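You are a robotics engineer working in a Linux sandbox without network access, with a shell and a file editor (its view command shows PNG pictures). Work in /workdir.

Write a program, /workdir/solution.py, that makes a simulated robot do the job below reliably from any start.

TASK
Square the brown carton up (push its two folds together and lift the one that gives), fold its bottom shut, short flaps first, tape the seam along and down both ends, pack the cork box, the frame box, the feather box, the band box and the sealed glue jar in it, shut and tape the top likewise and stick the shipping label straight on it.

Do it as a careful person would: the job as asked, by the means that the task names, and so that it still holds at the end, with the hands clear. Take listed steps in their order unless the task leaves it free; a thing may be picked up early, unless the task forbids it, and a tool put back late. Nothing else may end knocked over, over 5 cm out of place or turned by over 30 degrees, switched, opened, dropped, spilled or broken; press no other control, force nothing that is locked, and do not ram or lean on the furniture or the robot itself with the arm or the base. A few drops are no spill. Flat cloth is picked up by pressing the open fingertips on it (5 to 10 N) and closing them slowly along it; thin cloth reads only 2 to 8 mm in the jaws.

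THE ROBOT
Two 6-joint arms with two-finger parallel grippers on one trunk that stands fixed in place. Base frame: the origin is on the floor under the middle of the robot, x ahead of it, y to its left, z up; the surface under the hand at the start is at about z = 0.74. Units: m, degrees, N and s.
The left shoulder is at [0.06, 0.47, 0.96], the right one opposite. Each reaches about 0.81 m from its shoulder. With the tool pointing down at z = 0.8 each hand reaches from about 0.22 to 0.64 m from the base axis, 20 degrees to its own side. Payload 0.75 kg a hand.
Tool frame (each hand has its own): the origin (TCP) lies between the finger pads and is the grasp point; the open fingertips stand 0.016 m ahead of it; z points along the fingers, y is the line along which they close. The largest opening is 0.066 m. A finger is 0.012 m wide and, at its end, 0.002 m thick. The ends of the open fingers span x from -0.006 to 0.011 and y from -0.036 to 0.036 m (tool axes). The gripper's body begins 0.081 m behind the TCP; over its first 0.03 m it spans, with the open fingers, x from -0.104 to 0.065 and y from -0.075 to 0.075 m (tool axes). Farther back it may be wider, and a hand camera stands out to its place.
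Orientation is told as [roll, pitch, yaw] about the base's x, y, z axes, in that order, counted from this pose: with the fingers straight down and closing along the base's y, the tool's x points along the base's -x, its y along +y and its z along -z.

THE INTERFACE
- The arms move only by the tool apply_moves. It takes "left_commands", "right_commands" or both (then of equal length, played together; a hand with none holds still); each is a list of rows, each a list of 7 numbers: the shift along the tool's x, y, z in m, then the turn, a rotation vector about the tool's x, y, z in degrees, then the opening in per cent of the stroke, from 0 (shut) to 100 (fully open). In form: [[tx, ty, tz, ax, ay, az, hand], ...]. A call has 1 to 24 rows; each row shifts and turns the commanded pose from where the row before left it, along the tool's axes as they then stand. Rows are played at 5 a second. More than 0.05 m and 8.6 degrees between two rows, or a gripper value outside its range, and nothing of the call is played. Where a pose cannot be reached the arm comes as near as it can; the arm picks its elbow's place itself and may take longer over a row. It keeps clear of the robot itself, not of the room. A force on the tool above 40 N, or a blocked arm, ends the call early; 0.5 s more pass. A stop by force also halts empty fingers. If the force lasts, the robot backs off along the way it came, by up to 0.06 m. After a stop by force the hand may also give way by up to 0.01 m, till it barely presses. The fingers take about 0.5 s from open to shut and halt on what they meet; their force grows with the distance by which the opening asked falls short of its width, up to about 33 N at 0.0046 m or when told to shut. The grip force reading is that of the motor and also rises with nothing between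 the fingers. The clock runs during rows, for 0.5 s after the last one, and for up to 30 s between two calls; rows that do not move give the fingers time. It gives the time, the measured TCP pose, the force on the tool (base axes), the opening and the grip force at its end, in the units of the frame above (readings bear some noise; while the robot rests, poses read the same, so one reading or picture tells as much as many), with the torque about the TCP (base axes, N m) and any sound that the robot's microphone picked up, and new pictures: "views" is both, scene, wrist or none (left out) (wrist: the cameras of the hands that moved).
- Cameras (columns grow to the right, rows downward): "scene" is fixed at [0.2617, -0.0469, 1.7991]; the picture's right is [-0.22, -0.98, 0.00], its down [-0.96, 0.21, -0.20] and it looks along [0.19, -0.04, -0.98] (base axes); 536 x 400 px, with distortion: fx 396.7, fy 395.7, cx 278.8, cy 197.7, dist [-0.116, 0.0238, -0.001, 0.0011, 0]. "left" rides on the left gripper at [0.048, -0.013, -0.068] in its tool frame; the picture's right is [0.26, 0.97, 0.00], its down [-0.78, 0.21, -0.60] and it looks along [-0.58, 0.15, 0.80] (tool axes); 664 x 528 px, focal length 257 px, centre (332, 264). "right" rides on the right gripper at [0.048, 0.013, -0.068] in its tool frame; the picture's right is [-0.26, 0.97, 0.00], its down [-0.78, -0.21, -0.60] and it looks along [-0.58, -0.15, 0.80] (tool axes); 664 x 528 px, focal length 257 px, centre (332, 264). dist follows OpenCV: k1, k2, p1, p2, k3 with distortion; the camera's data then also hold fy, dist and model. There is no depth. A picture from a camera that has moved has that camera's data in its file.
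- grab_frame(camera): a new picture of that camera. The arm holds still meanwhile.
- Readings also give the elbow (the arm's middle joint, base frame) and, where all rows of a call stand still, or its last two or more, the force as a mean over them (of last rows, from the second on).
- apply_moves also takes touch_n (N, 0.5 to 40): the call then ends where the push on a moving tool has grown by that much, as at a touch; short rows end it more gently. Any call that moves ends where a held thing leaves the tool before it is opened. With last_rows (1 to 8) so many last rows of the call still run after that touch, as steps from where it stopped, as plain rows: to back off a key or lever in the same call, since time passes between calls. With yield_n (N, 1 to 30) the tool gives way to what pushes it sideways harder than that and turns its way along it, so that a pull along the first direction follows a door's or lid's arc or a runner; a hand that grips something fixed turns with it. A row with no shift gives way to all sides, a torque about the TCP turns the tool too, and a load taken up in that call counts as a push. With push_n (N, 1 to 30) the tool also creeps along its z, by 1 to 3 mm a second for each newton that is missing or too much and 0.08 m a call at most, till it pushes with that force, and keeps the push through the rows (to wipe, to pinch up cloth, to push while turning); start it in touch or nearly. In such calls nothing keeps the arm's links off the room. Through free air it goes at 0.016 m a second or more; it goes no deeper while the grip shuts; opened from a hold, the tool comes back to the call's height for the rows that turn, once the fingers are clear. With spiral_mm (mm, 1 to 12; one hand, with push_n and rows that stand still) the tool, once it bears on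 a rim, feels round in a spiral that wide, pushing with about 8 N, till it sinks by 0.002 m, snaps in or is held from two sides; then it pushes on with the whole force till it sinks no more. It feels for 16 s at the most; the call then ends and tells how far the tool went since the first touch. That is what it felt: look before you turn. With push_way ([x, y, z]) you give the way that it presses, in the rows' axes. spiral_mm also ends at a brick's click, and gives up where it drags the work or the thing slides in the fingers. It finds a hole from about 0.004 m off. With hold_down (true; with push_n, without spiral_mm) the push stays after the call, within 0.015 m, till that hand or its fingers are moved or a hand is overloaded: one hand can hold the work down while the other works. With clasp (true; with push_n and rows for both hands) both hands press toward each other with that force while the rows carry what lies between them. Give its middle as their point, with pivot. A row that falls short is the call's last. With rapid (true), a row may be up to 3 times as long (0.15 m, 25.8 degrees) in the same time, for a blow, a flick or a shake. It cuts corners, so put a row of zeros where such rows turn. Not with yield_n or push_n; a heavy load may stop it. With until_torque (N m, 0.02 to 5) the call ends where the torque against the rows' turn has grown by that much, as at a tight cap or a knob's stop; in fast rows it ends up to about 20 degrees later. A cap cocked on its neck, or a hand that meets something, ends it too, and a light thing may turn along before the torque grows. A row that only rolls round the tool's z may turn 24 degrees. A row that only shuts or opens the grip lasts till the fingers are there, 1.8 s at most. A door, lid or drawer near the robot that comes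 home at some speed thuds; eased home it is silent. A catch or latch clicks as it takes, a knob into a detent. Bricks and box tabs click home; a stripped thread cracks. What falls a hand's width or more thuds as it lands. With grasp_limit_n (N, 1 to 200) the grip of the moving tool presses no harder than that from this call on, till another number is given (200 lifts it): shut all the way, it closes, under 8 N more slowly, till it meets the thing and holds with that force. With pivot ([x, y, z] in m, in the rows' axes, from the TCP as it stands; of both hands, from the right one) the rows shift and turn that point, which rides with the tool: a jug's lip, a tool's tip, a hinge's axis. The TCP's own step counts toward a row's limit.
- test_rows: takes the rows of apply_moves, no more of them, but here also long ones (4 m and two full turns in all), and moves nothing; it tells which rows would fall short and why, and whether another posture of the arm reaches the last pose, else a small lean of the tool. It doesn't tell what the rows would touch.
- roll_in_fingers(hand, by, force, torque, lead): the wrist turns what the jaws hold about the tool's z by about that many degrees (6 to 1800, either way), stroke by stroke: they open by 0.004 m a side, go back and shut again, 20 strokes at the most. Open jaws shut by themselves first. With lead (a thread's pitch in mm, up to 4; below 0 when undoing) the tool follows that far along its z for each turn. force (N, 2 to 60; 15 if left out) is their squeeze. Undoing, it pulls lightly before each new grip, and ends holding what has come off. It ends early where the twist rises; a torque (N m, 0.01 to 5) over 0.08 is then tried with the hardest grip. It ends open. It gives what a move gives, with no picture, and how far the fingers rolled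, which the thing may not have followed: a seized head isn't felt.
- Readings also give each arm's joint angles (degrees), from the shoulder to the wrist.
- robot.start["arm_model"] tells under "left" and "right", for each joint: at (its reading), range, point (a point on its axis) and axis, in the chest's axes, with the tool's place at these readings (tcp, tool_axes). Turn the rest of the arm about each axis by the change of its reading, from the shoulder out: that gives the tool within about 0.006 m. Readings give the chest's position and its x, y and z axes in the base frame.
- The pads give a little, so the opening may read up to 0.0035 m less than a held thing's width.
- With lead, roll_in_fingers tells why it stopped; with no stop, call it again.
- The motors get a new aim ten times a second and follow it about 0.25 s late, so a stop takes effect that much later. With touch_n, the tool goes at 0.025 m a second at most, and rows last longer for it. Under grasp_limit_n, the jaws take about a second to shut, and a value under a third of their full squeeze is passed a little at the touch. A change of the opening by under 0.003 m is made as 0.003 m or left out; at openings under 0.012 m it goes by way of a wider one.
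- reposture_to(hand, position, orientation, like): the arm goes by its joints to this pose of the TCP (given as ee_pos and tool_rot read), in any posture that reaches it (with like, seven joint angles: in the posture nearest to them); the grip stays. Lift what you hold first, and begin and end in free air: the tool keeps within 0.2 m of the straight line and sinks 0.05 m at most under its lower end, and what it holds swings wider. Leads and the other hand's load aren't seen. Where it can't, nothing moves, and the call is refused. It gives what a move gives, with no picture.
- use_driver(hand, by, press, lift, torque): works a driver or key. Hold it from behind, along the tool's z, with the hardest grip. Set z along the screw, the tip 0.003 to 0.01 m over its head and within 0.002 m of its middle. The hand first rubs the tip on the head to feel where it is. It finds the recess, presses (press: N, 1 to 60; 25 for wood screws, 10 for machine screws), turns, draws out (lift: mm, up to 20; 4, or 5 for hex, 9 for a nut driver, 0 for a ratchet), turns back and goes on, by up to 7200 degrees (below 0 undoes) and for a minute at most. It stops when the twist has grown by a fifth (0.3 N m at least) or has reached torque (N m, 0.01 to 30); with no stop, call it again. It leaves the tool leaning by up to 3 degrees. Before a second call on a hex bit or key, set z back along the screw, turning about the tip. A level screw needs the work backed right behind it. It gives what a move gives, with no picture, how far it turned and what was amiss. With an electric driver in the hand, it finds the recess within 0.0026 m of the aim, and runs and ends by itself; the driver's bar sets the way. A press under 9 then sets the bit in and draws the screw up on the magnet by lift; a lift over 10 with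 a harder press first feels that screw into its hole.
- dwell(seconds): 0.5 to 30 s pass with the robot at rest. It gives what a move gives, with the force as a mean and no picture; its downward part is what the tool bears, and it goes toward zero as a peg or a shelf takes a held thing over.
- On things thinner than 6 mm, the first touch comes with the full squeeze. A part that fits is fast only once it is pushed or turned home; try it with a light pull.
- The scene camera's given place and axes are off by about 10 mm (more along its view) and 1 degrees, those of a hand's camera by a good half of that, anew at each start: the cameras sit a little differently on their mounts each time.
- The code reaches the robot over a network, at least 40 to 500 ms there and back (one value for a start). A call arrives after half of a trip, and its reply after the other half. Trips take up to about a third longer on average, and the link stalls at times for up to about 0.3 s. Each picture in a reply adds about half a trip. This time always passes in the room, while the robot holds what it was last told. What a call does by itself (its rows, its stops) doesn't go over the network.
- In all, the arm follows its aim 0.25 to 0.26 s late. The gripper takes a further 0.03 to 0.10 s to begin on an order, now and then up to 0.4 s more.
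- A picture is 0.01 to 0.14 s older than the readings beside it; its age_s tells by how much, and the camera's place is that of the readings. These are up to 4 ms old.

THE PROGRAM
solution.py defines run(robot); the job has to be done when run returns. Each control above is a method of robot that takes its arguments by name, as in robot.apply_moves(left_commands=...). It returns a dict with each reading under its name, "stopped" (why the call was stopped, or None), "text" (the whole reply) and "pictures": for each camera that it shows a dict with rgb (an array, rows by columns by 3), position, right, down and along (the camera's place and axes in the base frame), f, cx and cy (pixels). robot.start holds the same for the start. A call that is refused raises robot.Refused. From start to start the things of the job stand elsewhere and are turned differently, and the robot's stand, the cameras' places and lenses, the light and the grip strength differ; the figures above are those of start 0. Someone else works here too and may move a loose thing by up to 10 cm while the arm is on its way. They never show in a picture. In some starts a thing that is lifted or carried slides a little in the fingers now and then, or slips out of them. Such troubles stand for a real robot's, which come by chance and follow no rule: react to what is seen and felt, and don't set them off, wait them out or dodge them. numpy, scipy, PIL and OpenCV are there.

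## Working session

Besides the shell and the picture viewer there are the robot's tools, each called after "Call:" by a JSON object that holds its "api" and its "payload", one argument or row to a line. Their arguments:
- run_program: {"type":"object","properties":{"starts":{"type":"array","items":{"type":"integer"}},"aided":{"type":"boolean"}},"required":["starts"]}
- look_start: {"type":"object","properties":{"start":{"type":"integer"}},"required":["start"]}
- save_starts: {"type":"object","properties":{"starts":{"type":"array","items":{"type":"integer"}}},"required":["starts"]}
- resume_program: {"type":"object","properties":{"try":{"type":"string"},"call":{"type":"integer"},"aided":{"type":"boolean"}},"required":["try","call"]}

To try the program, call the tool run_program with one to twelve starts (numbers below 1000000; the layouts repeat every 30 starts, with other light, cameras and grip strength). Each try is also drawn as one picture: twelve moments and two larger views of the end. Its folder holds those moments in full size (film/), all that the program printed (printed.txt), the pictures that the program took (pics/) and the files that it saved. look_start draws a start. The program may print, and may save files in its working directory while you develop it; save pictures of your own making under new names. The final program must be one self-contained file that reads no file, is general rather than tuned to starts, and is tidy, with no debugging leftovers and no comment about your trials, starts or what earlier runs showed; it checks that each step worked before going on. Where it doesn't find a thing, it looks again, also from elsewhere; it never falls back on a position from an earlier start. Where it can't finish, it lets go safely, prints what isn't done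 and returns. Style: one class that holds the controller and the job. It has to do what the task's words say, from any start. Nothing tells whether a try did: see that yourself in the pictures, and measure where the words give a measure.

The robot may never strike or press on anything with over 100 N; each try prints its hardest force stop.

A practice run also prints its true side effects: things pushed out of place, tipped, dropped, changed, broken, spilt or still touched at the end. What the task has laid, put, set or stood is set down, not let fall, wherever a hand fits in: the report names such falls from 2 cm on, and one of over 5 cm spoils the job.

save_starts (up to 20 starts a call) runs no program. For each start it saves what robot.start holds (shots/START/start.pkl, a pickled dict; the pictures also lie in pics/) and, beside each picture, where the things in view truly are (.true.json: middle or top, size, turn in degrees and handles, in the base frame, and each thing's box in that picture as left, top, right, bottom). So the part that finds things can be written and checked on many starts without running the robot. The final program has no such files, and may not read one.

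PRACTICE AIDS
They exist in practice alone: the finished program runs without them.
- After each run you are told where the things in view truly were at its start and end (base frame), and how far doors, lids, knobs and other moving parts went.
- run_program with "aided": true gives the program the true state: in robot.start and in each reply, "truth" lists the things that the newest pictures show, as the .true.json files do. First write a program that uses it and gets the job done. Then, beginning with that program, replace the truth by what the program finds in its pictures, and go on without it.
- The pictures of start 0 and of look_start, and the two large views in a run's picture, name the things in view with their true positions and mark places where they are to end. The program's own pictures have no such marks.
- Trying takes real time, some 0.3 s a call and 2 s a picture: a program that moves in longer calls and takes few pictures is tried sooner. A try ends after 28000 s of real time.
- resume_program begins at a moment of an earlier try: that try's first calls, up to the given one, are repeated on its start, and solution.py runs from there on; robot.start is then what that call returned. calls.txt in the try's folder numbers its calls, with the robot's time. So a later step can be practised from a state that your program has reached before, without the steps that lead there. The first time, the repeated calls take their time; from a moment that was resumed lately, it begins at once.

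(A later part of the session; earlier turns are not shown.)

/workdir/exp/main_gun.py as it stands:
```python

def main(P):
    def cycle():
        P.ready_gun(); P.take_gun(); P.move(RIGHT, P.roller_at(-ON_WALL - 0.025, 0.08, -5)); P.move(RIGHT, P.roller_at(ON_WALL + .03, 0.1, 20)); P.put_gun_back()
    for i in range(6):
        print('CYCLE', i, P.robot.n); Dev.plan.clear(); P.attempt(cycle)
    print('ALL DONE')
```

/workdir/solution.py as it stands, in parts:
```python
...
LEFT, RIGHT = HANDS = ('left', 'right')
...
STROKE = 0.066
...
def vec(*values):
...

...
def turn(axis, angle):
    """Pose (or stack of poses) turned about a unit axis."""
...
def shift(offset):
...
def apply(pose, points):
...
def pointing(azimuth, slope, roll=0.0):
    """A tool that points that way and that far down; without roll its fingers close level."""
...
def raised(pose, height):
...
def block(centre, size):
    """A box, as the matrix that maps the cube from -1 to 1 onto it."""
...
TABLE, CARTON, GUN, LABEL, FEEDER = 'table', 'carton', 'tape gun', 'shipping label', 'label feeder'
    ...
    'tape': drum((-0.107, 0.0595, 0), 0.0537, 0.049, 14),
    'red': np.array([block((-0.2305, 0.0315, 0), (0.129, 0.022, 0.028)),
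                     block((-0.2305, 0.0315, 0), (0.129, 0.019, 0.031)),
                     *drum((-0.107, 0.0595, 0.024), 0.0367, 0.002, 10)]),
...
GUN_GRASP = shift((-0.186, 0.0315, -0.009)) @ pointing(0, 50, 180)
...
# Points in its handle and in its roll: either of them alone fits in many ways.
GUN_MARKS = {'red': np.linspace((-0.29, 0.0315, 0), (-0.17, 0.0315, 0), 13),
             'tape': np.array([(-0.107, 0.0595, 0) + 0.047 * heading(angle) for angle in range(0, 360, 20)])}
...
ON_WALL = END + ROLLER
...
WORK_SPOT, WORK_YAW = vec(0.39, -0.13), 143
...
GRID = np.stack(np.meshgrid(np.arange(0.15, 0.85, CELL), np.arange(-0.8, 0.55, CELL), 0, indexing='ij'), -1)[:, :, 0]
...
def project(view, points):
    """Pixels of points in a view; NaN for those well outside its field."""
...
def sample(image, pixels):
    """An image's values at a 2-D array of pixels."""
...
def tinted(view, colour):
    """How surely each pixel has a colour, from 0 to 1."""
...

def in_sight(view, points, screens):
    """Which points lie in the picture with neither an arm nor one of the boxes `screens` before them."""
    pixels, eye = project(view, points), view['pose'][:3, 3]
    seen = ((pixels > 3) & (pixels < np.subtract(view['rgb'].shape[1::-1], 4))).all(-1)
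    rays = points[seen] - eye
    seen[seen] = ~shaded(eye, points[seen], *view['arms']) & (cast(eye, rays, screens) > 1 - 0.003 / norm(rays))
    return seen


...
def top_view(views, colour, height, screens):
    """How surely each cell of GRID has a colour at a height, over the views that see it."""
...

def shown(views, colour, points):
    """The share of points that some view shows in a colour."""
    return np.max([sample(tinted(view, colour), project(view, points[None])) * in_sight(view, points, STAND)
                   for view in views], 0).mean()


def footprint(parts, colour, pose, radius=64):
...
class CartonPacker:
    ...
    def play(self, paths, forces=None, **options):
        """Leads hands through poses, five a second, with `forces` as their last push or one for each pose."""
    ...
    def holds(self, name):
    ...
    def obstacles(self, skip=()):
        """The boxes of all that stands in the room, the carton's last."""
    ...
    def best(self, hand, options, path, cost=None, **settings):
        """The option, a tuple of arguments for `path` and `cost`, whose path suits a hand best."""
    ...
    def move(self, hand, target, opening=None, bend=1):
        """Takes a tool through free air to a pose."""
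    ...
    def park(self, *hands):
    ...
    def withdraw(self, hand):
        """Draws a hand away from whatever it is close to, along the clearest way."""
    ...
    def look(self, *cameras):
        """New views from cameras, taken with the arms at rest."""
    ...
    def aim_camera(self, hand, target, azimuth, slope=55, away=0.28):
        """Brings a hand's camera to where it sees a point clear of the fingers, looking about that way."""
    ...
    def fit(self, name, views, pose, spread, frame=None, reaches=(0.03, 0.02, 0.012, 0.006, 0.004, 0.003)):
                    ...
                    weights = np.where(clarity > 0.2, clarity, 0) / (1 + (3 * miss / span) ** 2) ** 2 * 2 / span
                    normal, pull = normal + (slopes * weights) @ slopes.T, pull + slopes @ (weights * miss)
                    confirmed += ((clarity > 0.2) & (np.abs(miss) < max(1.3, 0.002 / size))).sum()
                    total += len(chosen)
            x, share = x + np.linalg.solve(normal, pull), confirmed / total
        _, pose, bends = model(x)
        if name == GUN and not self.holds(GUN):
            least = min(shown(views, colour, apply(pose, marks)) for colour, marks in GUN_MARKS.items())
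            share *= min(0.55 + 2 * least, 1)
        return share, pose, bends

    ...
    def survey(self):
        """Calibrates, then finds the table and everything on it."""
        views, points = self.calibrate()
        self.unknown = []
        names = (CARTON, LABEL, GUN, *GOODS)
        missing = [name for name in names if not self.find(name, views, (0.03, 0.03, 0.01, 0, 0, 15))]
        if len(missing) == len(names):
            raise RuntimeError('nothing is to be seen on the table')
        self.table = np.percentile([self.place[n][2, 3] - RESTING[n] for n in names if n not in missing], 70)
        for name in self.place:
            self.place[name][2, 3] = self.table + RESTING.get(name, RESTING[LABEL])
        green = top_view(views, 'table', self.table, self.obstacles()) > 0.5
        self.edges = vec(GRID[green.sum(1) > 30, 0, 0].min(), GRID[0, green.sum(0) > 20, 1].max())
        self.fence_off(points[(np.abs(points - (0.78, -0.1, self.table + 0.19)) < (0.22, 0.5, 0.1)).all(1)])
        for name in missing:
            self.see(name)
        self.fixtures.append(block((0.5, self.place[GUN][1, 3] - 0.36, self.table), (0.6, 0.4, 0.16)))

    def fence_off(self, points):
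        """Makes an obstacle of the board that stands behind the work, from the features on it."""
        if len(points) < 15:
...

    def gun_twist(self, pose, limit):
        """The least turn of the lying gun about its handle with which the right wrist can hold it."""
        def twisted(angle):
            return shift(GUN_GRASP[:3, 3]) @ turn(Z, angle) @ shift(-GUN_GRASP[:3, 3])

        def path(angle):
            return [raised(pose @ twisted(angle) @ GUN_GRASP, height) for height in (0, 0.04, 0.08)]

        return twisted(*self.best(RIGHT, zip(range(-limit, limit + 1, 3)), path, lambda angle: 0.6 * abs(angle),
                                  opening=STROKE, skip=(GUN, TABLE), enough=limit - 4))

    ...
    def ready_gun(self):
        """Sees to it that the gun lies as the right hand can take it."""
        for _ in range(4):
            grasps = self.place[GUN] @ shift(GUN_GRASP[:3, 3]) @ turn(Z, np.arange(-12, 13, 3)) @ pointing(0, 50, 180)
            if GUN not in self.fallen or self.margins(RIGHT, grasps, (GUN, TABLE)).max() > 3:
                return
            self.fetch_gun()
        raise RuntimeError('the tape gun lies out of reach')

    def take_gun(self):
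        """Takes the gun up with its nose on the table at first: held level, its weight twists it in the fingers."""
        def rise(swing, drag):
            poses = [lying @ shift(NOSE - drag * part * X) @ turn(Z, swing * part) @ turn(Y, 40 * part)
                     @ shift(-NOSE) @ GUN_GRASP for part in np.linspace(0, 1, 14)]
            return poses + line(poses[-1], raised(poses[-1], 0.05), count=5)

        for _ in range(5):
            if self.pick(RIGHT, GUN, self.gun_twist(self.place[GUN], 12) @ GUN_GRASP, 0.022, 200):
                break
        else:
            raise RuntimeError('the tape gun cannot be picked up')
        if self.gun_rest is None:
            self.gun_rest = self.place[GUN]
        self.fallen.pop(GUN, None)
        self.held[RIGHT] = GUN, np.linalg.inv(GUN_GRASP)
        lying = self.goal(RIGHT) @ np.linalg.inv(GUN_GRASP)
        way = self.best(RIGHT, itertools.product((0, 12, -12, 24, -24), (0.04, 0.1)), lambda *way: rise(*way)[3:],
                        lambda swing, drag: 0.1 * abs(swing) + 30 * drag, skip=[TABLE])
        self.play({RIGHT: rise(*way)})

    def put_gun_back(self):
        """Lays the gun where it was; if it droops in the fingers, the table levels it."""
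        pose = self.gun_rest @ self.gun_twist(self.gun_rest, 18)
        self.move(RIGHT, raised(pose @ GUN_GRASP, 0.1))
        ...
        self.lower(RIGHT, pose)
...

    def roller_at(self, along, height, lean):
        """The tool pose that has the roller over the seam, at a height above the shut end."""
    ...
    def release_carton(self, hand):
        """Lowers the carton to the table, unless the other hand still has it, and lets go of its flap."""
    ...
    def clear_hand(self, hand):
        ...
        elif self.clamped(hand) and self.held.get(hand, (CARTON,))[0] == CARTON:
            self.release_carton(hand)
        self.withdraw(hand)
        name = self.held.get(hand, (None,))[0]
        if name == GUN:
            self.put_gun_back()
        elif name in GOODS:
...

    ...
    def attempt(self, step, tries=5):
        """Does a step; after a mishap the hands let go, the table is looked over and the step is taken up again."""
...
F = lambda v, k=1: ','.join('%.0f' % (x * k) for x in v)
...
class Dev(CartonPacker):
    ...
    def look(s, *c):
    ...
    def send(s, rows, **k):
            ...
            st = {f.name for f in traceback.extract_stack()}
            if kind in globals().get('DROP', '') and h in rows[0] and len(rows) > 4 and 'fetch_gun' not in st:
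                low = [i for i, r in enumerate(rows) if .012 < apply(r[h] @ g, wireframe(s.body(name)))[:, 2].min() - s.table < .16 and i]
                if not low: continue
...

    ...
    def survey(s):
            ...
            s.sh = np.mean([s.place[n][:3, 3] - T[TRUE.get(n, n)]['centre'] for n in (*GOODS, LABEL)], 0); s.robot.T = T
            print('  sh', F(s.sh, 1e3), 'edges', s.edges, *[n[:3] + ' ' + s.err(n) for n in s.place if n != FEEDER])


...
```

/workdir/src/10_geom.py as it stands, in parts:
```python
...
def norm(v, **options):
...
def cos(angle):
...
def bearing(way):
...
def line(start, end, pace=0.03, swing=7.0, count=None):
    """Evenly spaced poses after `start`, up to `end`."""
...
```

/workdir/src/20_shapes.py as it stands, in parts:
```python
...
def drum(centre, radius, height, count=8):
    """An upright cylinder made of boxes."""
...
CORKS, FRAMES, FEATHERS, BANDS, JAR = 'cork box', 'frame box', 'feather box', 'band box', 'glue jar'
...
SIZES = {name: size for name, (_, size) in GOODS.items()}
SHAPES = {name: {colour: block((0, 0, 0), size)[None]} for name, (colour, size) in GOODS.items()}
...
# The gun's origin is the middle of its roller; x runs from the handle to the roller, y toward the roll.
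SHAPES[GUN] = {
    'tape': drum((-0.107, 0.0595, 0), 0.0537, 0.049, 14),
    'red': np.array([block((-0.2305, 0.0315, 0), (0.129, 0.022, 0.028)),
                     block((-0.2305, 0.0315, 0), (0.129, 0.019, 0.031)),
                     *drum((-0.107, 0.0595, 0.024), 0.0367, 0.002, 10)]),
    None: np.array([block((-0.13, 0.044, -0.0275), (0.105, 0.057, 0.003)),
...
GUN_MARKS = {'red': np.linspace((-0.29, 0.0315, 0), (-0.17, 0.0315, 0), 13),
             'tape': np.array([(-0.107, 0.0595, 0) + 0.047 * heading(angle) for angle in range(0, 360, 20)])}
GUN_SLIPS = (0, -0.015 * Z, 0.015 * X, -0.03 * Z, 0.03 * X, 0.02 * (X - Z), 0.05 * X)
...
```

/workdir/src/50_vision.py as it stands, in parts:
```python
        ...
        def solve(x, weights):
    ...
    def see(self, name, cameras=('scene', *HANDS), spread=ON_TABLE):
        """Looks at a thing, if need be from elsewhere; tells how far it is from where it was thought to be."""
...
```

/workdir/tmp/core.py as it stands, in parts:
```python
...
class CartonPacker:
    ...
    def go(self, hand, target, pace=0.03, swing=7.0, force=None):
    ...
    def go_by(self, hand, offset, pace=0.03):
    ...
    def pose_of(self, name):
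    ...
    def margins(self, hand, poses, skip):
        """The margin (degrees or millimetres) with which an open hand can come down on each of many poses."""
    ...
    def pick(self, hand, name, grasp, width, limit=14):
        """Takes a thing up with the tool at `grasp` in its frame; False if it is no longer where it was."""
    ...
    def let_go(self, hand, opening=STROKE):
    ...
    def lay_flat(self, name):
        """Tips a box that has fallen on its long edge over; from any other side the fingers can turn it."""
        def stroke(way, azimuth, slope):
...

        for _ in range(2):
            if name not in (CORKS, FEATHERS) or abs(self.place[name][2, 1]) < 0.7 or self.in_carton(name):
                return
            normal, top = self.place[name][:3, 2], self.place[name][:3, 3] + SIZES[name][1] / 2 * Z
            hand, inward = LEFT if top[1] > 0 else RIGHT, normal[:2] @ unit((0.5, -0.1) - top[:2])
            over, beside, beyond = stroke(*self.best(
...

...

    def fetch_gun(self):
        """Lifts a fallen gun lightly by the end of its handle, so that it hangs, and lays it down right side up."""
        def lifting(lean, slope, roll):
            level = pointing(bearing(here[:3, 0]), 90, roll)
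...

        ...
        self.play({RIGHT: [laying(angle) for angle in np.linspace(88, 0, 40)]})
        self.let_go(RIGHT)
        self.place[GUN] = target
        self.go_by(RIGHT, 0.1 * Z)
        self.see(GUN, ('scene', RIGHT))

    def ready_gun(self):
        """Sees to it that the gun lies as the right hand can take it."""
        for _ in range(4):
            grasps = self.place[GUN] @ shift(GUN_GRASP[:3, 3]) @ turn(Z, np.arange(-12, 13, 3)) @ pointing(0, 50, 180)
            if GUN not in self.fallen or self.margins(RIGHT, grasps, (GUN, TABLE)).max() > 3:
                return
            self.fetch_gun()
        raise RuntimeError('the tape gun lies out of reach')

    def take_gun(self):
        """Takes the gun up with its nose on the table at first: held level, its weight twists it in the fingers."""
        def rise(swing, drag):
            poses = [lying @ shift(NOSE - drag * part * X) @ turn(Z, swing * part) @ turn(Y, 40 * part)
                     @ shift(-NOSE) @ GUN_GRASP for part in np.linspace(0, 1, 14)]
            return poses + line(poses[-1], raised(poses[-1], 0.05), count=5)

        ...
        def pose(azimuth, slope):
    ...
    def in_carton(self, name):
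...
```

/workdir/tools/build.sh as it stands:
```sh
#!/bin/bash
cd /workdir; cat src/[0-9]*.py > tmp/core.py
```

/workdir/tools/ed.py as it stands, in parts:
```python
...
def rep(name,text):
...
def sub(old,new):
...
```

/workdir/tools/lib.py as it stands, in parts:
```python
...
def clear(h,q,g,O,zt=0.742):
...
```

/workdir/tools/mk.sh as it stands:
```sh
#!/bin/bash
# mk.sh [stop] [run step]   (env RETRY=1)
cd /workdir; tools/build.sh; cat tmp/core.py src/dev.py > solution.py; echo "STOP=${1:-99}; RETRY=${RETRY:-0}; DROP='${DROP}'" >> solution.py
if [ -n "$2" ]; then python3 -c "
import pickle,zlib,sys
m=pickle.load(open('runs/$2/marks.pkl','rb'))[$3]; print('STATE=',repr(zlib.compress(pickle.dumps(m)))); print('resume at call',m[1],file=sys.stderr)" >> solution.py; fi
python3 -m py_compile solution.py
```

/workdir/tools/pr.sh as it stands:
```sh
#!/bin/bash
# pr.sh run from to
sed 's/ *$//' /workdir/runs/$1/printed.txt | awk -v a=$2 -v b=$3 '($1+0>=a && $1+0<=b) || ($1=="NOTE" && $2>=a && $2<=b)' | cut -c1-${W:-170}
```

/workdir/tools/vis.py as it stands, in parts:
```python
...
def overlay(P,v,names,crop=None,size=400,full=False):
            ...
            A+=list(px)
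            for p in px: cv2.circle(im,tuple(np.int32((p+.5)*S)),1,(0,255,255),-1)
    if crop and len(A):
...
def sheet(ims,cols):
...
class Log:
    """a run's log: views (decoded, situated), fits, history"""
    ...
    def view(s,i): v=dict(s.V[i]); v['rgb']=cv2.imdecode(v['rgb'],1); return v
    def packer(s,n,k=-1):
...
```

View /workdir/tmp/a.png

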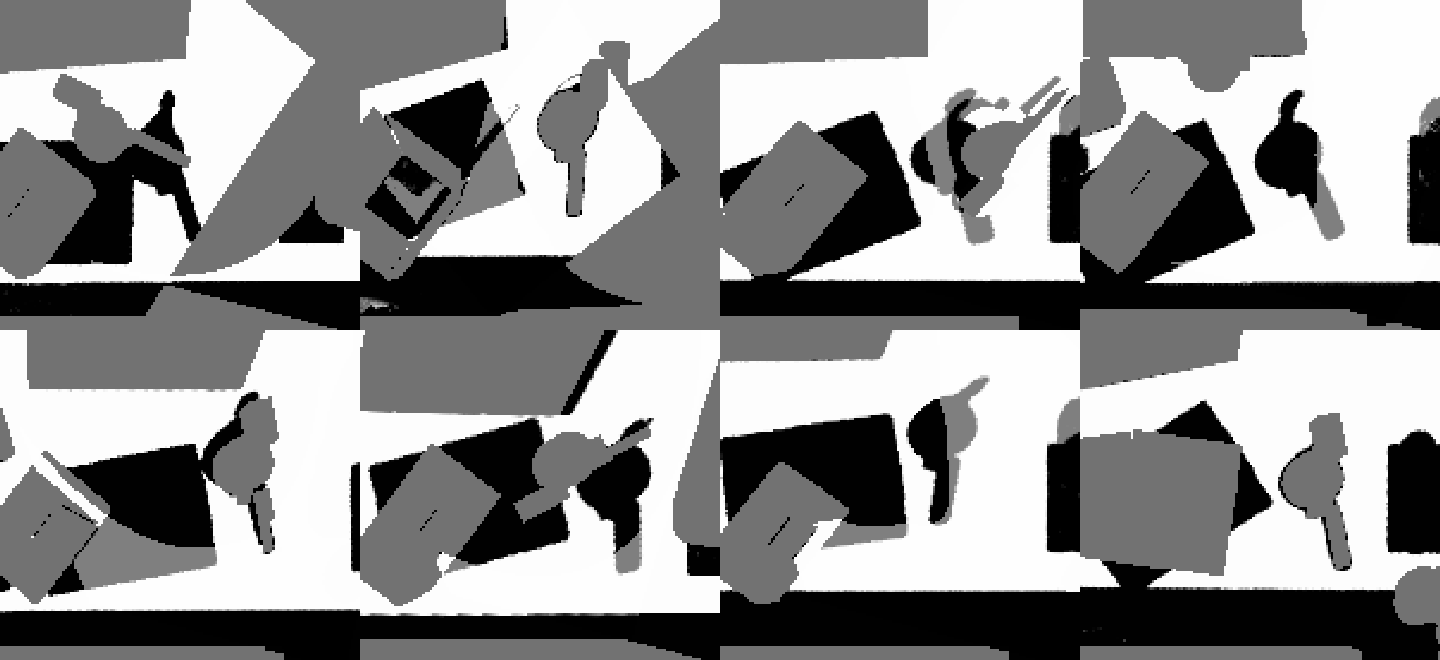

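```bash
cd /workdir && cat > tmp/e1.py <<'E'
import sys; sys.path.insert(0,'tools')
from ed import *
sub('''        self.fixtures.append(block((0.5, self.place[GUN][1, 3] - 0.36, self.table), (0.6, 0.4, 0.16)))

    def fence_off(self, points):
''','''        self.fence_off_right()

    def fence_off_right(self):
        """Makes an obstacle of all that stands beyond the bare stretch of table to the right of the gun."""
        beside, fence = self.place[GUN][1, 3] - 0.16, block((0.5, -0.2, self.table), (0.6, 0.4, 0.16))
        self.unknown = [shift(beside * Y) @ fence]
        self.aim_camera(RIGHT, vec(0.46, beside - 0.06, self.table), 0, 80, 0.35)
        self.unknown = []
        green = top_view(self.look(RIGHT), 'table', self.table, self.obstacles())
        taken = (green < 0.3) & (np.abs(GRID[..., 0] - 0.44) < 0.08) & (GRID[..., 1] < beside)
        self.fixtures.append(shift(GRID[0, taken.sum(0) > 4, 1].max(initial=beside - 0.2) * Y) @ fence)
        self.park(RIGHT)

    def fence_off_board(self, points):
''')
sub("self.fence_off(points[","self.fence_off_board(points[")
rep('gun_twist','''
    def gun_twist(self, pose, limit, enough):
        """The least turn of the lying gun about its handle with which the right wrist can hold it."""
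        def twisted(angle):
            return shift(GUN_GRASP[:3, 3]) @ turn(Z, angle) @ shift(-GUN_GRASP[:3, 3])

        def path(angle):
            return [raised(pose @ twisted(angle) @ GUN_GRASP, height) for height in (0, 0.04, 0.08)]

        return twisted(*self.best(RIGHT, zip(range(-limit, limit + 1, 3)), path, lambda angle: 0.6 * abs(angle),
                                  opening=STROKE, skip=(GUN, TABLE), enough=enough))
''')
sub("self.gun_twist(self.place[GUN], 12)","self.gun_twist(self.place[GUN], 24, 8)")
sub("self.gun_twist(self.gun_rest, 18)","self.gun_twist(self.gun_rest, 18, 14)")
sub("np.arange(-12, 13, 3)) @ pointing(0, 50, 180)","np.arange(-21, 22, 3)) @ pointing(0, 50, 180)")
sub("print('  sh', F(s.sh, 1e3), 'edges', s.edges,","print('  sh', F(s.sh, 1e3), 'edges', s.edges, 'fence %.3f' % (s.fixtures[-1][1, 3] + .2), [t['centre'][1] for k, t in T.items() if 'skirt' in k],")
E
python3 tmp/e1.py; sed -i 's/^def main(P):/def main(P):\n    P.fixtures.pop(); P.park(*HANDS); P.fence_off_right(); print("fence", P.fixtures[-1][1, 3] + .2)/' exp/main_gun.py; DROP=gun RETRY=1 tools/mk.sh 5 125_start311 4; cat exp/main_gun.py >> solution.py; python3 - <<'E' 2>&1 | tail -30
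import sys; sys.path.insert(0,'tools')
from vis import *
L=Log('126_start311')
for f in L.F[:12]:
    V=[L.view(i) for i in f[2]]
    print(f[0],f[1],'%.2f'%f[5][0],['%.2f'%shown(V,c,apply(f[5][1],p)) for c,p in GUN_MARKS.items()])
E
```

```text
190 tape gun 0.56 ['1.00', '0.29']
190 tape gun 0.58 ['1.00', '0.29']
190 tape gun 0.56 ['1.00', '0.29']
190 tape gun 0.26 ['0.00', '0.30']
190 tape gun 0.26 ['0.00', '0.26']
190 tape gun 0.27 ['0.00', '0.29']
190 tape gun 0.24 ['0.00', '0.31']
190 tape gun 0.20 ['0.00', '0.25']
193 tape gun 0.67 ['1.00', '0.37']
193 tape gun 0.67 ['1.00', '0.37']
193 tape gun 0.21 ['0.85', '0.54']
193 tape gun 0.05 ['0.00', '0.52']resume at call 186
```

Call:
{"api": "resume_program", "payload": {
  "try": "125_start311",
  "call": 186,
  "aided": true
}}

```text
start 311: the program ran to its end; ended at 1022 s after 183 calls; force stops 0; side effects: none; picture: runs/127_start311/film.png
truly, at the start (base frame, m): brown carton middle [0.418, -0.068, 0.742], turned -90.0 degrees; cork box middle [0.434, 0.119, 0.753], turned -174.0 degrees; brown carton inside top [0.373, -0.068, 0.818], turned -90.0 degrees; frame box middle [0.458, 0.207, 0.76], turned 165.0 degrees; feather box middle [0.346, 0.287, 0.755], turned -107.0 degrees; band box middle [0.479, 0.324, 0.754], turned -73.0 degrees; sealed glue jar middle [0.613, 0.325, 0.759], turned 22.0 degrees; shipping label middle [0.621, 0.2, 0.815], turned -74.0 degrees; brown carton left bottom flap middle [0.333, -0.038, 0.748], turned to 0.0 degrees (shut 90.0, open 0.0); brown carton front bottom flap middle [0.329, -0.068, 0.742], turned to 0.0 degrees (shut 90.0, open 0.0); brown carton left wall middle [0.418, -0.038, 0.748], turned to 2.0 degrees (shut 90.0,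 open 0.0); brown carton back bottom flap middle [0.329, -0.218, 0.751], turned to 0.0 degrees (shut 90.0, open 0.0); brown carton back wall middle [0.418, -0.218, 0.751], turned to 178.0 degrees (shut 90.0, open 0.0); label feeder middle [0.646, 0.207, 0.777], turned -74.0 degrees; brown carton left top flap middle [0.503, -0.038, 0.748], turned to 0.0 degrees (shut 90.0, open 0.0); brown carton front top flap middle [0.507, -0.068, 0.742], turned to 0.0 degrees (shut 90.0, open 0.0)
truly, at the end (base frame, m): brown carton middle [0.44, -0.075, 0.866], turned 143.0 degrees; cork box middle [0.434, 0.119, 0.753], turned -174.0 degrees; brown carton inside top [0.394, -0.137, 0.911], turned 143.0 degrees; frame box middle [0.458, 0.207, 0.76], turned 165.0 degrees; feather box middle [0.346, 0.287, 0.755], turned -107.0 degrees; band box middle [0.479, 0.324, 0.754], turned -73.0 degrees; sealed glue jar middle [0.613, 0.325, 0.759], turned 22.0 degrees; shipping label middle [0.621, 0.2, 0.815], turned -74.0 degrees; glued skirt middle [0.355, -0.658, 0.781], turned 139.0 degrees; glued skirt middle [0.445, -0.658, 0.781], turned 90.0 degrees; glued skirt middle [0.4, -0.742, 0.781], turned 90.0 degrees; red tape gun middle [0.432, -0.526, 0.769], turned 38.0 degrees; glued skirt middle [0.49, -0.742, 0.781], turned 90.0 degrees; glued skirt middle [0.535, -0.658, 0.781], turned 90.0 degrees; blank cork middle [0.335, -0.834, 0.757], turned -90.0 degrees; blank cork middle [0.335, -0.882, 0.757], turned -90.0 degrees
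truly, parts that move: brown carton left bottom flap turns from 90 (shut) to 0 (open) degrees: 0 at the start, 0 to 93.1 on the way, 93.1 at the end; brown carton front bottom flap turns from 90 (shut) to 0 (open) degrees: 0 at the start, -12.7 to 0 on the way, -12.7 at the end; brown carton left wall turns from 90 (shut) to 0 (open) degrees: 2 at the start, 2 to 89.4 on the way, 89.4 at the end; brown carton back bottom flap turns from 90 (shut) to 0 (open) degrees: 0 at the start, -11.1 to 0 on the way, -11.1 at the end; brown carton back wall turns from 90 (shut) to 0 (open) degrees: 178 at the start, 90.6 to 178 on the way, 90.6 at the end; brown carton left top flap turns from 90 (shut) to 0 (open) degrees: 0 at the start, 0 to 0 on the way, 0 at the end; brown carton front top flap turns from 90 (shut) to 0 (open) degrees: 0 at the start, 0 to 1.5 on the way, 1.5 at the end; brown carton right bottom flap turns from 90 (shut) to 0 (open) degrees: 90 at the start, 90 to 90 on the way, 90 at the end
```

```bash
cd /workdir; cat > tools/gl.sh <<'E'
#!/bin/bash
sed 's/ *$//' /workdir/runs/$1*/printed.txt | grep -E "CYCLE|DROP|MISHAP|^Mishap|^While|ERR|DONE|fence|hang|dinf" | grep -v "Mishap: dropped\|Mishap: a move ended early.*held thing" | sed 's/ at [0-9].*//; s/ play:.*//; s/  *[lr] e-*[0-9].*//; s/:[0-9]\{3,4\}//g' | cut -c1-130 | head -${2:-60}
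E
chmod +x tools/gl.sh; tools/gl.sh 127
```

```text
fence -0.6299999999999999
CYCLE 0 194
  DROP 212 tape gun 7 11 436,-416,789
CYCLE 1 220
  DROP 230 tape gun 1 34 505,-466,974
  233 MISHAP cycle move travel
  283 see tape  sh0.24 x14 dinf err 5,1,-3/-1
Mishap: the right hand has no room to work.
  283 MISHAP cycle take_gun gun_twist best
Mishap: the right hand has no room to work.
  310 MISHAP cycle ready_gun fetch_gun best
Mishap: the right hand has no room to work.
  338 MISHAP cycle ready_gun fetch_gun best
Mishap: the right hand has no room to work.
  366 MISHAP cycle ready_gun fetch_gun best
ERR 369 RuntimeError('the right hand has no room to work') ['main', 'attempt', 'cycle', 'ready_gun', 'fetch_gun', 'best']
```

```bash
cd /workdir && cat > tmp/e1.py <<'E'
import sys; sys.path.insert(0,'tools')
from ed import *
sub('''SHAPES[GUN] = {
    'tape': drum((-0.107, 0.0595, 0), 0.0537, 0.049, 14),''','''ROLL, ROLL_RADIUS = vec(-0.107, 0.0595, 0), 0.0537
SHAPES[GUN] = {
    'tape': drum(ROLL, ROLL_RADIUS, 0.049, 14),''')
sub("*drum((-0.107, 0.0595, 0.024), 0.0367","*drum(ROLL + 0.024 * Z, 0.0367")
sub("[(-0.107, 0.0595, 0) + 0.047 *","[ROLL + 0.047 *")
sub('''"""Tips a box that has fallen on its long edge over; from any other side the fingers can turn it."""''',
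    '''"""Tips the gun or a box that has fallen on its long edge over; from any other side the fingers can turn it."""''')
sub('''            if name not in (CORKS, FEATHERS) or abs(self.place[name][2, 1]) < 0.7 or self.in_carton(name):
                return
            normal, top = self.place[name][:3, 2], self.place[name][:3, 3] + SIZES[name][1] / 2 * Z
''','''            pose, normal = self.place[name], self.place[name][:3, 2]
            if name == GUN and abs(normal[2]) < 0.5:
                top = apply(pose, ROLL) + ROLL_RADIUS * Z
            elif name in (CORKS, FEATHERS) and abs(pose[2, 1]) > 0.7 and not self.in_carton(name):
                top = pose[:3, 3] + SIZES[name][1] / 2 * Z
            else:
                return
''')
sub('''    def fetch_gun(self):
        """Lifts a fallen gun lightly by the end of its handle, so that it hangs, and lays it down right side up."""
''','''    def slide_gun(self):
        """Takes a fallen gun from above by the root of its handle and slides it back to where it lay."""
        def path(swing, slope, roll):
            start, end = (shift((*apply(pose, GUN_GRASP[:3, 3])[:2], self.table + 0.024))
                          @ pointing(bearing(pose[:3, 0]), slope, roll) for pose in (self.place[GUN], self.gun_rest))
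            return [turned(start, swing), *line(start, end, count=24)]

        hold = self.best(RIGHT, itertools.product((0, 15, -15), range(45, 106, 15), (0, 180)), path,
                         lambda swing, slope, roll: 0.2 * abs(swing) + 0.05 * abs(slope - 80),
                         opening=STROKE, skip=(GUN, TABLE))
        grasp, *way = path(*hold)
        if self.pick(RIGHT, GUN, np.linalg.solve(self.place[GUN], grasp), 0.022, 200):
            self.held[RIGHT] = GUN, np.linalg.solve(path(0, *hold[1:])[0], self.place[GUN])
            self.go(RIGHT, way[-1], 0.008, 3)
            self.leave_gun(self.pose_of(GUN))

    def leave_gun(self, pose):
        self.let_go(RIGHT)
        self.place[GUN] = pose
        self.go_by(RIGHT, 0.1 * Z)
        self.see(GUN, ('scene', RIGHT))

    def right_gun(self):
        """Lifts a fallen gun lightly by the end of its handle, so that it hangs, and lays it down right side up."""
''')
sub('''        self.let_go(RIGHT)
        self.place[GUN] = target
        self.go_by(RIGHT, 0.1 * Z)
        self.see(GUN, ('scene', RIGHT))

    def ready_gun''','''        self.leave_gun(target)

    def ready_gun''')
rep('ready_gun','''
    def ready_gun(self):
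        """Sees to it that the gun lies as the right hand can take it."""
        for _ in range(7):
            root = self.place[GUN] @ shift(GUN_GRASP[:3, 3])
            grasps = root @ turn(Z, np.arange(-15, 16, 3)) @ pointing(0, 50, 180)
            if GUN not in self.fallen or root[2, 2] > 0.9 and self.margins(RIGHT, grasps, (GUN, TABLE)).max() > 5:
                return
            astray = norm(root[:2, 3] - apply(self.gun_rest, GUN_GRASP[:3, 3])[:2]) > 0.04
            if root[2, 3] < self.table + 0.05 and (astray or root[:3, 0] @ self.gun_rest[:3, 0] < cos(15)):
                self.slide_gun()
            else:
                self.right_gun()
        raise RuntimeError('the tape gun lies out of reach')
''')
E
python3 tmp/e1.py; grep -n "^def " src/10_geom.py | cut -c1-100; grep -n "turned(" src/*.py | head
```

```text
2:def vec(*values):
6:def norm(v, **options):
10:def unit(v):
14:def sin(angle):
18:def cos(angle):
22:def atan(y, x):
26:def wrap(angle, period=360):
30:def heading(angle):
34:def turn(axis, angle):
42:def shift(offset):
48:def motion(step):
55:def between(start, end):
61:def apply(pose, points):
65:def axes(z, y, origin=(0, 0, 0)):
74:def bearing(way):
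78:def pointing(azimuth, slope, roll=0.0):
83:def tip_at(point, attitude, beside=0.0):
88:def raised(pose, height):
92:def line(start, end, pace=0.03, swing=7.0, count=None):
99:def eased(start, path):
108:def shoulder(hand):
112:def forward(hand, q):
125:def inverse(hand, tool, bend):
143:def slack(hand, q):
150:def jacobian(hand, q):
src/74_shut.py:176:            return [turned(start, swing), *line(start, end, count=24)]
```

```bash
cd /workdir && cat > tmp/e1.py <<'E'
import sys; sys.path.insert(0,'tools')
from ed import *
rep('slide_gun','''
    def slide_gun(self):
        """Takes a fallen gun from above by the root of its handle and slides it back to where it lay."""
        def at_root(pose, swing, slope, roll):
            spot = (*apply(pose, GUN_GRASP[:3, 3])[:2], self.table + 0.024)
            return shift(spot) @ pointing(bearing(pose[:3, 0]) + swing, slope, roll)

        def path(swing, *hold):
            return [at_root(here, swing, *hold), *line(at_root(here, 0, *hold), at_root(rest, 0, *hold), count=24)]

        here, rest = self.place[GUN], self.gun_rest
        grasp, *way = path(*self.best(RIGHT, itertools.product((0, 15, -15), range(45, 106, 15), (0, 180)), path,
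                                      lambda swing, slope, roll: 0.2 * abs(swing) + 0.05 * abs(slope - 80),
                                      opening=STROKE, skip=(GUN, TABLE)))
        if self.pick(RIGHT, GUN, np.linalg.solve(here, grasp), 0.022, 200):
            self.held[RIGHT] = GUN, np.linalg.solve(way[0], here)
            self.play({RIGHT: way})
            self.leave_gun(self.pose_of(GUN))
''')
sub('''            self.release_carton(hand)
        self.withdraw(hand)
''','''            self.release_carton(hand)
        elif hand == RIGHT and self.holds(GUN) and GUN in self.fallen:
            self.leave_gun(self.pose_of(GUN))
        self.withdraw(hand)
''')
sub("'fetch_gun' not in st","'right_gun' not in st")
E
python3 tmp/e1.py; DROP=gun RETRY=1 tools/mk.sh 5 125_start311 4; cat exp/main_gun.py >> solution.py
```

```text
resume at call 186
```

Call:
{"api": "resume_program", "payload": {
  "try": "125_start311",
  "call": 186,
  "aided": true
}}

```text
start 311: the program ran to its end; ended at 1118 s after 231 calls; force stops 2, the hardest at 50 N; side effects: batch skirt tipped; batch skirt was pushed out of place; picture: runs/128_start311/film.png
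truly, at the start (base frame, m): brown carton middle [0.418, -0.068, 0.742], turned -90.0 degrees; cork box middle [0.434, 0.119, 0.753], turned -174.0 degrees; brown carton inside top [0.373, -0.068, 0.818], turned -90.0 degrees; frame box middle [0.458, 0.207, 0.76], turned 165.0 degrees; feather box middle [0.346, 0.287, 0.755], turned -107.0 degrees; band box middle [0.479, 0.324, 0.754], turned -73.0 degrees; sealed glue jar middle [0.613, 0.325, 0.759], turned 22.0 degrees; shipping label middle [0.621, 0.2, 0.815], turned -74.0 degrees; brown carton left bottom flap middle [0.333, -0.038, 0.748], turned to 0.0 degrees (shut 90.0, open 0.0); brown carton front bottom flap middle [0.329, -0.068, 0.742], turned to 0.0 degrees (shut 90.0, open 0.0); brown carton left wall middle [0.418, -0.038, 0.748], turned to 2.0 degrees (shut 90.0, open 0.0); brown carton back bottom flap middle [0.329, -0.218, 0.751], turned to 0.0 degrees (shut 90.0, open 0.0); brown carton back wall middle [0.418, -0.218, 0.751], turned to 178.0 degrees (shut 90.0, open 0.0); label feeder middle [0.646, 0.207, 0.777], turned -74.0 degrees; brown carton left top flap middle [0.503, -0.038, 0.748], turned to 0.0 degrees (shut 90.0, open 0.0); brown carton front top flap middle [0.507, -0.068, 0.742], turned to 0.0 degrees (shut 90.0, open 0.0)
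truly, at the end (base frame, m): brown carton middle [0.44, -0.075, 0.866], turned 143.0 degrees; cork box middle [0.434, 0.119, 0.753], turned -174.0 degrees; brown carton inside top [0.394, -0.137, 0.911], turned 143.0 degrees; frame box middle [0.458, 0.207, 0.76], turned 165.0 degrees; feather box middle [0.346, 0.287, 0.755], turned -107.0 degrees; band box middle [0.479, 0.324, 0.754], turned -73.0 degrees; sealed glue jar middle [0.613, 0.325, 0.759], turned 22.0 degrees; shipping label middle [0.621, 0.2, 0.815], turned -74.0 degrees; glued skirt middle [0.445, -0.658, 0.781], turned 90.0 degrees; red tape gun middle [0.287, -0.492, 0.767], turned 83.0 degrees; glued skirt middle [0.292, -0.722, 0.76], turned 141.0 degrees; glued skirt middle [0.4, -0.742, 0.781], turned 90.0 degrees; glued skirt middle [0.49, -0.742, 0.781], turned 90.0 degrees; glued skirt middle [0.535, -0.658, 0.781], turned 90.0 degrees; blank cork middle [0.335, -0.834, 0.757], turned -90.0 degrees; blank cork middle [0.335, -0.882, 0.757], turned -90.0 degrees
truly, parts that move: brown carton left bottom flap turns from 90 (shut) to 0 (open) degrees: 0 at the start, 0 to 93.1 on the way, 93.1 at the end; brown carton front bottom flap turns from 90 (shut) to 0 (open) degrees: 0 at the start, -12.7 to 0 on the way, -12.7 at the end; brown carton left wall turns from 90 (shut) to 0 (open) degrees: 2 at the start, 2 to 89.4 on the way, 89.4 at the end; brown carton back bottom flap turns from 90 (shut) to 0 (open) degrees: 0 at the start, -11.1 to 0 on the way, -11.1 at the end; brown carton back wall turns from 90 (shut) to 0 (open) degrees: 178 at the start, 90.6 to 178 on the way, 90.6 at the end; brown carton left top flap turns from 90 (shut) to 0 (open) degrees: 0 at the start, 0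 to 0 on the way, 0 at the end; brown carton front top flap turns from 90 (shut) to 0 (open) degrees: 0 at the start, 0 to 1.5 on the way, 1.5 at the end; brown carton right bottom flap turns from 90 (shut) to 0 (open) degrees: 90 at the start, 90 to 90 on the way, 90 at the end
```

```bash
cd /workdir; tools/gl.sh 128
```

```text
fence -0.6299999999999999
CYCLE 0 194
  DROP 212 tape gun 7 11 439,-414,789
CYCLE 1 220
  DROP 230 tape gun 1 33 508,-458,987
  233 MISHAP cycle move travel
Mishap: the tape gun is not to be seen.
  281 MISHAP cycle ready_gun slide_gun pick see see
Mishap: the tape gun is not to be seen.
  332 MISHAP cycle ready_gun slide_gun pick see see
Mishap: a move ended early (stopped in row 4 (right hand): the force on the tool passed its limit
  368 MISHAP cycle ready_gun slide_gun pick go
Mishap: a move ended early (stopped in row 3 (right hand): the force on the tool passed its limit
  411 MISHAP cycle ready_gun slide_gun pick go
ERR 417 RuntimeError('a move ended early (stopped in row 3 (right hand): the force on the tool passed its limit
```

```bash
cd /workdir && W=70 tools/pr.sh 128_start311 233 420 | grep "see tape"; cat > exp/gfit.py <<'E'
import sys; sys.path.insert(0,'tools')
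from vis import *
ims=[]
run,lo,hi=sys.argv[1],int(sys.argv[2]),int(sys.argv[3])
L=Log(run); best={}; T={h[0]:h[1].get('time_s') for h in L.H}
for i,f in enumerate(L.F):
    if f[1]==GUN and lo<f[0]<hi and f[5][0]>best.get(f[0],(0,))[0]: best[f[0]]=(f[5][0],f)
for n,(s,f) in best.items():
    P,_=L.packer(n); P.held={}; P.place[GUN]=f[5][1]; V=[L.view(i) for i in f[2]]
    if len(V)==1 and V[0]['camera']=='scene': continue
    t=V[-1]['truth'].get('red tape gun',{})
    print(n,T[n],'%.2f'%s,len(V),apply(f[5][1],(-.1405,.0495,0)),'%.0f'%bearing(f[5][1][:3,0]),f[5][1][2,:3].round(2),['%.2f'%shown(V,c,apply(f[5][1],p)) for c,p in GUN_MARKS.items()],t.get('centre'),t.get('yaw'),t.get('tilt'))
    ims+=[overlay(P,V[0 if len(V)<3 and V[0]['camera']!='scene' else -1],[GUN],False,300)]
sheet(ims[:15],5)
E
sed -i 's/cv2.circle(im,tuple(np.int32((p+.5)\*S)),1,/cv2.circle(im,tuple(np.int32((p+.5)*S)),1 if crop else 6,/' tools/vis.py; python3 exp/gfit.py 128_start311 233 420
```

```text
  310 see tape  sh0.76 x1 d11 err 1,-3,-2/-0 tilt176
  361 see tape  sh0.06 x7 d17 err 2,-3,-3/-0 tilt176
  363 see tape  sh0.77 x1 d2 err 2,-3,-2/-0 tilt176
  366 see tape  sh0.21 x7 d11 err 2,4,-5/0 tilt176
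  400 see tape  sh0.72 x1 d20 err 1,-3,-2/-0 tilt176
  402 see tape  sh0.27 x7 d6 err 1,-4,-4/0 tilt176
  405 see tape  sh0.24 x7 d15 err 2,4,-4/0 tilt176
  407 see tape  sh0.00 x7 d2 err 1,3,-3/0 tilt176
  410 see tape  sh0.00 x7 d5 err 3,4,-6/0 tilt176
257 655.3 0.84 8 [ 0.321 -0.483  0.766] 88 [ 0.03  0.08 -1.  ] ['0.54', '0.28'] [0.307, -0.487, 0.767] 86.0 175
264 688.3 0.31 2 [ 0.303 -0.487  0.769] 97 [ 0.04  0.02 -1.  ] ['0.00', '0.40'] [0.295, -0.49, 0.768] 85.0 174
281 739.0 0.25 7 [ 0.297 -0.493  0.772] 92 [-0.    0.06 -1.  ] ['0.08', '0.22'] [0.286, -0.492, 0.767] 83.0 176
303 792.4 0.55 8 [ 0.287 -0.487  0.768] 83 [ 0.05  0.03 -1.  ] ['0.92', '0.27'] [0.286, -0.492, 0.767] 83.0 176
310 828.6 0.76 2 [ 0.286 -0.493  0.768] 83 [ 0.1   0.04 -0.99] ['0.69', '0.22'] [0.286, -0.492, 0.767] 83.0 176
313 832.4 0.37 1 [ 0.287 -0.486  0.766] 83 [ 0.09  0.04 -1.  ] ['0.69', '0.00'] [0.286, -0.492, 0.767] 83.0 176
332 887.5 0.39 7 [ 0.287 -0.494  0.77 ] 83 [ 0.1   0.04 -0.99] ['0.92', '0.17'] [0.286, -0.492, 0.767] 83.0 176
354 941.9 0.58 8 [ 0.287 -0.489  0.769] 83 [ 0.    0.01 -1.  ] ['0.92', '0.27'] [0.286, -0.492, 0.767] 83.0 176
361 978.3 0.69 2 [ 0.286 -0.493  0.768] 83 [ 0.1   0.03 -0.99] ['0.69', '0.28'] [0.286, -0.492, 0.767] 83.0 176
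363 981.6 0.77 2 [ 0.286 -0.493  0.768] 83 [ 0.11  0.03 -0.99] ['0.77', '0.33'] [0.286, -0.492, 0.767] 83.0 176
366 985.4 0.58 1 [ 0.287 -0.486  0.766] 83 [ 0.08  0.04 -1.  ] ['0.77', '0.11'] [0.286, -0.492, 0.767] 83.0 176
393 1049.7 0.61 8 [ 0.285 -0.488  0.772] 84 [-0.03 -0.02 -1.  ] ['0.92', '0.31'] [0.286, -0.491, 0.767] 83.0 176
400 1084.9 0.72 2 [ 0.285 -0.492  0.769] 83 [ 0.1   0.02 -1.  ] ['0.69', '0.22'] [0.286, -0.491, 0.767] 83.0 176
402 1087.0 0.71 2 [ 0.286 -0.493  0.767] 83 [ 0.13  0.02 -0.99] ['0.69', '0.28'] [0.286, -0.491, 0.767] 83.0 176
405 1092.1 0.59 1 [ 0.287 -0.485  0.766] 83 [ 0.08  0.04 -1.  ] ['0.77', '0.11'] [0.286, -0.491, 0.767] 83.0 176
407 1095.9 0.67 2 [ 0.286 -0.485  0.767] 83 [ 0.07  0.04 -1.  ] ['0.54', '0.28'] [0.286, -0.491, 0.767] 83.0 176
410 1100.6 0.41 1 [ 0.288 -0.484  0.765] 83 [ 0.09  0.01 -1.  ] ['0.62', '0.00'] [0.287, -0.491, 0.767] 83.0 176
```

View /workdir/tmp/a.png

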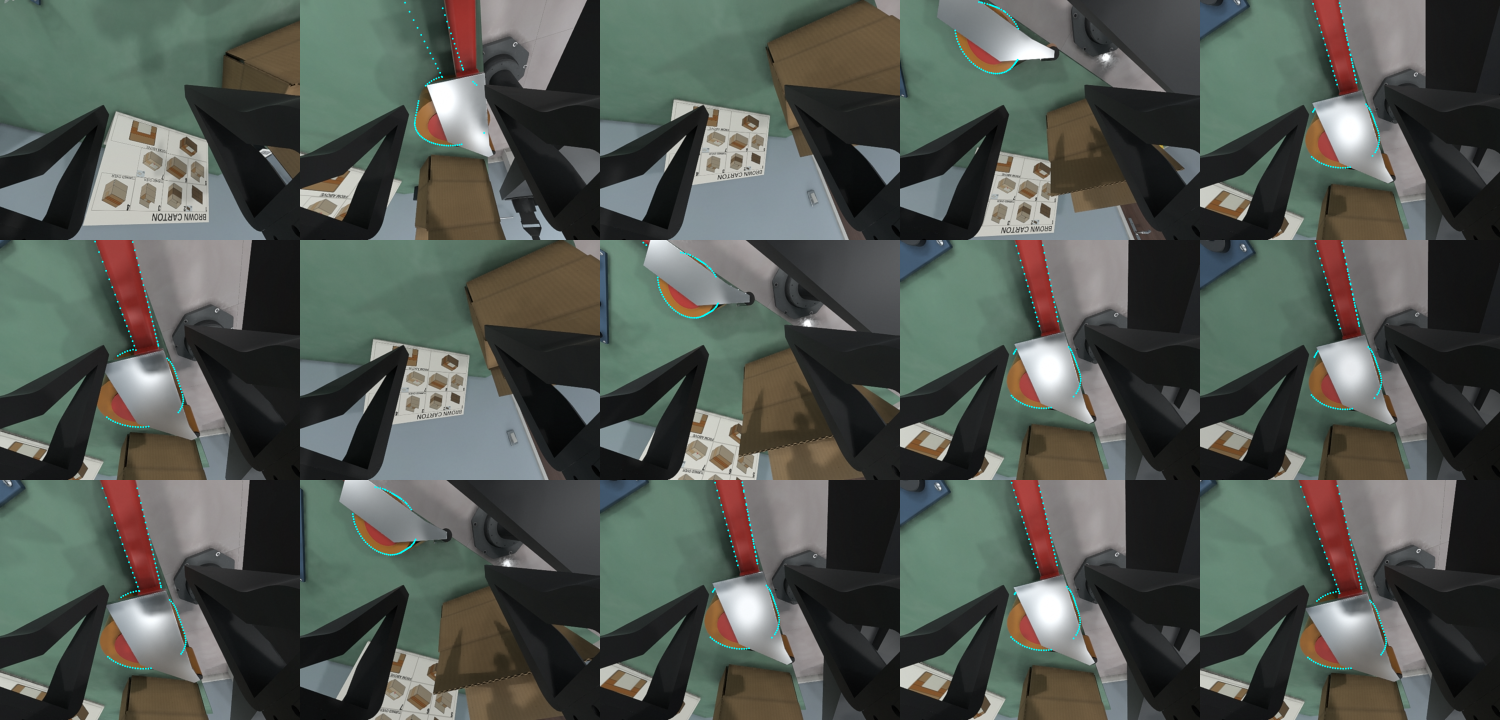

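```bash
cd /workdir && cat > tmp/e1.py <<'E'
import sys; sys.path.insert(0,'tools')
from ed import *
rep('slide_gun','''
    def slide_gun(self):
        """Takes a fallen gun from above by its handle and slides it back to where it lay."""
        def on_handle(pose, swing, slope, roll):
            spot = (*apply(pose, HANDLE)[:2], self.table + 0.024)
            return shift(spot) @ pointing(bearing(pose[:3, 0]) + swing, slope, roll)

        def path(swing, *hold):
            ends = on_handle(here, 0, *hold), on_handle(self.gun_rest, 0, *hold)
            return [on_handle(here, swing, *hold), *line(*ends, count=24)]

        here = self.place[GUN]
        grasp, *way = path(*self.best(RIGHT, itertools.product((0, 15, -15), range(45, 106, 15), (0, 180)), path,
                                      lambda swing, slope, roll: 0.2 * abs(swing) + 0.05 * abs(slope - 80),
                                      opening=STROKE, skip=(GUN, TABLE)))
        if self.pick(RIGHT, GUN, np.linalg.solve(here, grasp), 0.022, 200):
            self.held[RIGHT] = GUN, np.linalg.solve(way[0], here)
            self.play({RIGHT: way})
            self.leave_gun(self.pose_of(GUN))
''')
sub("ROLL, ROLL_RADIUS = vec(-0.107, 0.0595, 0), 0.0537","ROLL, ROLL_RADIUS, HANDLE = vec(-0.107, 0.0595, 0), 0.0537, vec(-0.2305, 0.0315, 0)")
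sub('''np.array([block((-0.2305, 0.0315, 0), (0.129, 0.022, 0.028)),
                     block((-0.2305, 0.0315, 0), (0.129, 0.019, 0.031)),''','''np.array([block(HANDLE, (0.129, 0.022, 0.028)), block(HANDLE, (0.129, 0.019, 0.031)),''')
sub("np.linspace((-0.29, 0.0315, 0), (-0.17, 0.0315, 0), 13)","np.linspace(HANDLE - 0.06 * X, HANDLE + 0.06 * X, 13)")
sub("astray = norm(root[:2, 3] - apply(self.gun_rest, GUN_GRASP[:3, 3])[:2]) > 0.04","astray = norm(apply(self.place[GUN], HANDLE) - apply(self.gun_rest, HANDLE)) > 0.04")
rep('shown','''
def shown(views, colour, points):
    """The share of points that some view shows in a colour."""
    places = [(view, project(view, points[None])) for view in views]
    return np.max([sample(tinted(view, colour), pixels) * in_frame(view, pixels) for view, pixels in places], 0).mean()
''')
sub('''def in_sight(view, points, screens):''','''def in_frame(view, pixels):
    return ((pixels > 3) & (pixels < np.subtract(view['rgb'].shape[1::-1], 4))).all(-1)


def in_sight(view, points, screens):''')
sub('''    pixels, eye = project(view, points), view['pose'][:3, 3]
    seen = ((pixels > 3) & (pixels < np.subtract(view['rgb'].shape[1::-1], 4))).all(-1)
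''','''    seen, eye = in_frame(view, project(view, points)), view['pose'][:3, 3]
''')
sub("min(0.55 + 2 * least, 1)","min(0.55 + 3 * least, 1)")
sub(" - s.table < .16 and i]"," - s.table < .12 and i]")
E
python3 tmp/e1.py; cat > exp/main_gun.py <<'E'

def main(P):
    P.survey()
    def cycle():
        P.ready_gun(); P.take_gun()
        real = P.place[CARTON]; P.place[CARTON] = shift((*WORK_SPOT, .866)) @ turn(Z, WORK_YAW)
        a = P.roller_at(-ON_WALL - 0.025, 0.03, -5); P.place[CARTON] = real
        P.move(RIGHT, a); P.put_gun_back()
    for i in range(5):
        print('CYCLE', i, P.robot.n); Dev.plan.clear(); P.attempt(cycle, 3)
    print('ALL DONE')
E
DROP=gun RETRY=1 tools/mk.sh; cat exp/main_gun.py >> solution.py; python3 exp/gfit.py 128_start311 233 420 | cut -c1-100
```

```text
257 655.3 0.84 8 [ 0.321 -0.483  0.766] 88 [ 0.03  0.08 -1.  ] ['0.92', '0.28'] [0.307, -0.487, 0.76
264 688.3 0.31 2 [ 0.303 -0.487  0.769] 97 [ 0.04  0.02 -1.  ] ['0.00', '0.40'] [0.295, -0.49, 0.768
281 739.0 0.25 7 [ 0.297 -0.493  0.772] 92 [-0.    0.06 -1.  ] ['0.08', '0.22'] [0.286, -0.492, 0.76
303 792.4 0.55 8 [ 0.287 -0.487  0.768] 83 [ 0.05  0.03 -1.  ] ['0.92', '0.27'] [0.286, -0.492, 0.76
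310 828.6 0.76 2 [ 0.286 -0.493  0.768] 83 [ 0.1   0.04 -0.99] ['0.69', '0.33'] [0.286, -0.492, 0.76
313 832.4 0.37 1 [ 0.287 -0.486  0.766] 83 [ 0.09  0.04 -1.  ] ['0.69', '0.11'] [0.286, -0.492, 0.76
332 887.5 0.39 7 [ 0.287 -0.494  0.77 ] 83 [ 0.1   0.04 -0.99] ['0.92', '0.17'] [0.286, -0.492, 0.76
354 941.9 0.58 8 [ 0.287 -0.489  0.769] 83 [ 0.    0.01 -1.  ] ['0.92', '0.27'] [0.286, -0.492, 0.76
361 978.3 0.69 2 [ 0.286 -0.493  0.768] 83 [ 0.1   0.03 -0.99] ['0.69', '0.33'] [0.286, -0.492, 0.76
363 981.6 0.77 2 [ 0.286 -0.493  0.768] 83 [ 0.11  0.03 -0.99] ['0.69', '0.33'] [0.286, -0.492, 0.76
366 985.4 0.58 1 [ 0.287 -0.486  0.766] 83 [ 0.08  0.04 -1.  ] ['0.77', '0.11'] [0.286, -0.492, 0.76
393 1049.7 0.61 8 [ 0.285 -0.488  0.772] 84 [-0.03 -0.02 -1.  ] ['0.92', '0.31'] [0.286, -0.491, 0.7
400 1084.9 0.72 2 [ 0.285 -0.492  0.769] 83 [ 0.1   0.02 -1.  ] ['0.69', '0.33'] [0.286, -0.491, 0.7
402 1087.0 0.71 2 [ 0.286 -0.493  0.767] 83 [ 0.13  0.02 -0.99] ['0.69', '0.29'] [0.286, -0.491, 0.7
405 1092.1 0.59 1 [ 0.287 -0.485  0.766] 83 [ 0.08  0.04 -1.  ] ['0.69', '0.11'] [0.286, -0.491, 0.7
407 1095.9 0.67 2 [ 0.286 -0.485  0.767] 83 [ 0.07  0.04 -1.  ] ['0.54', '0.40'] [0.286, -0.491, 0.7
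410 1100.6 0.41 1 [ 0.288 -0.484  0.765] 83 [ 0.09  0.01 -1.  ] ['0.62', '0.11'] [0.287, -0.491, 0.7
```

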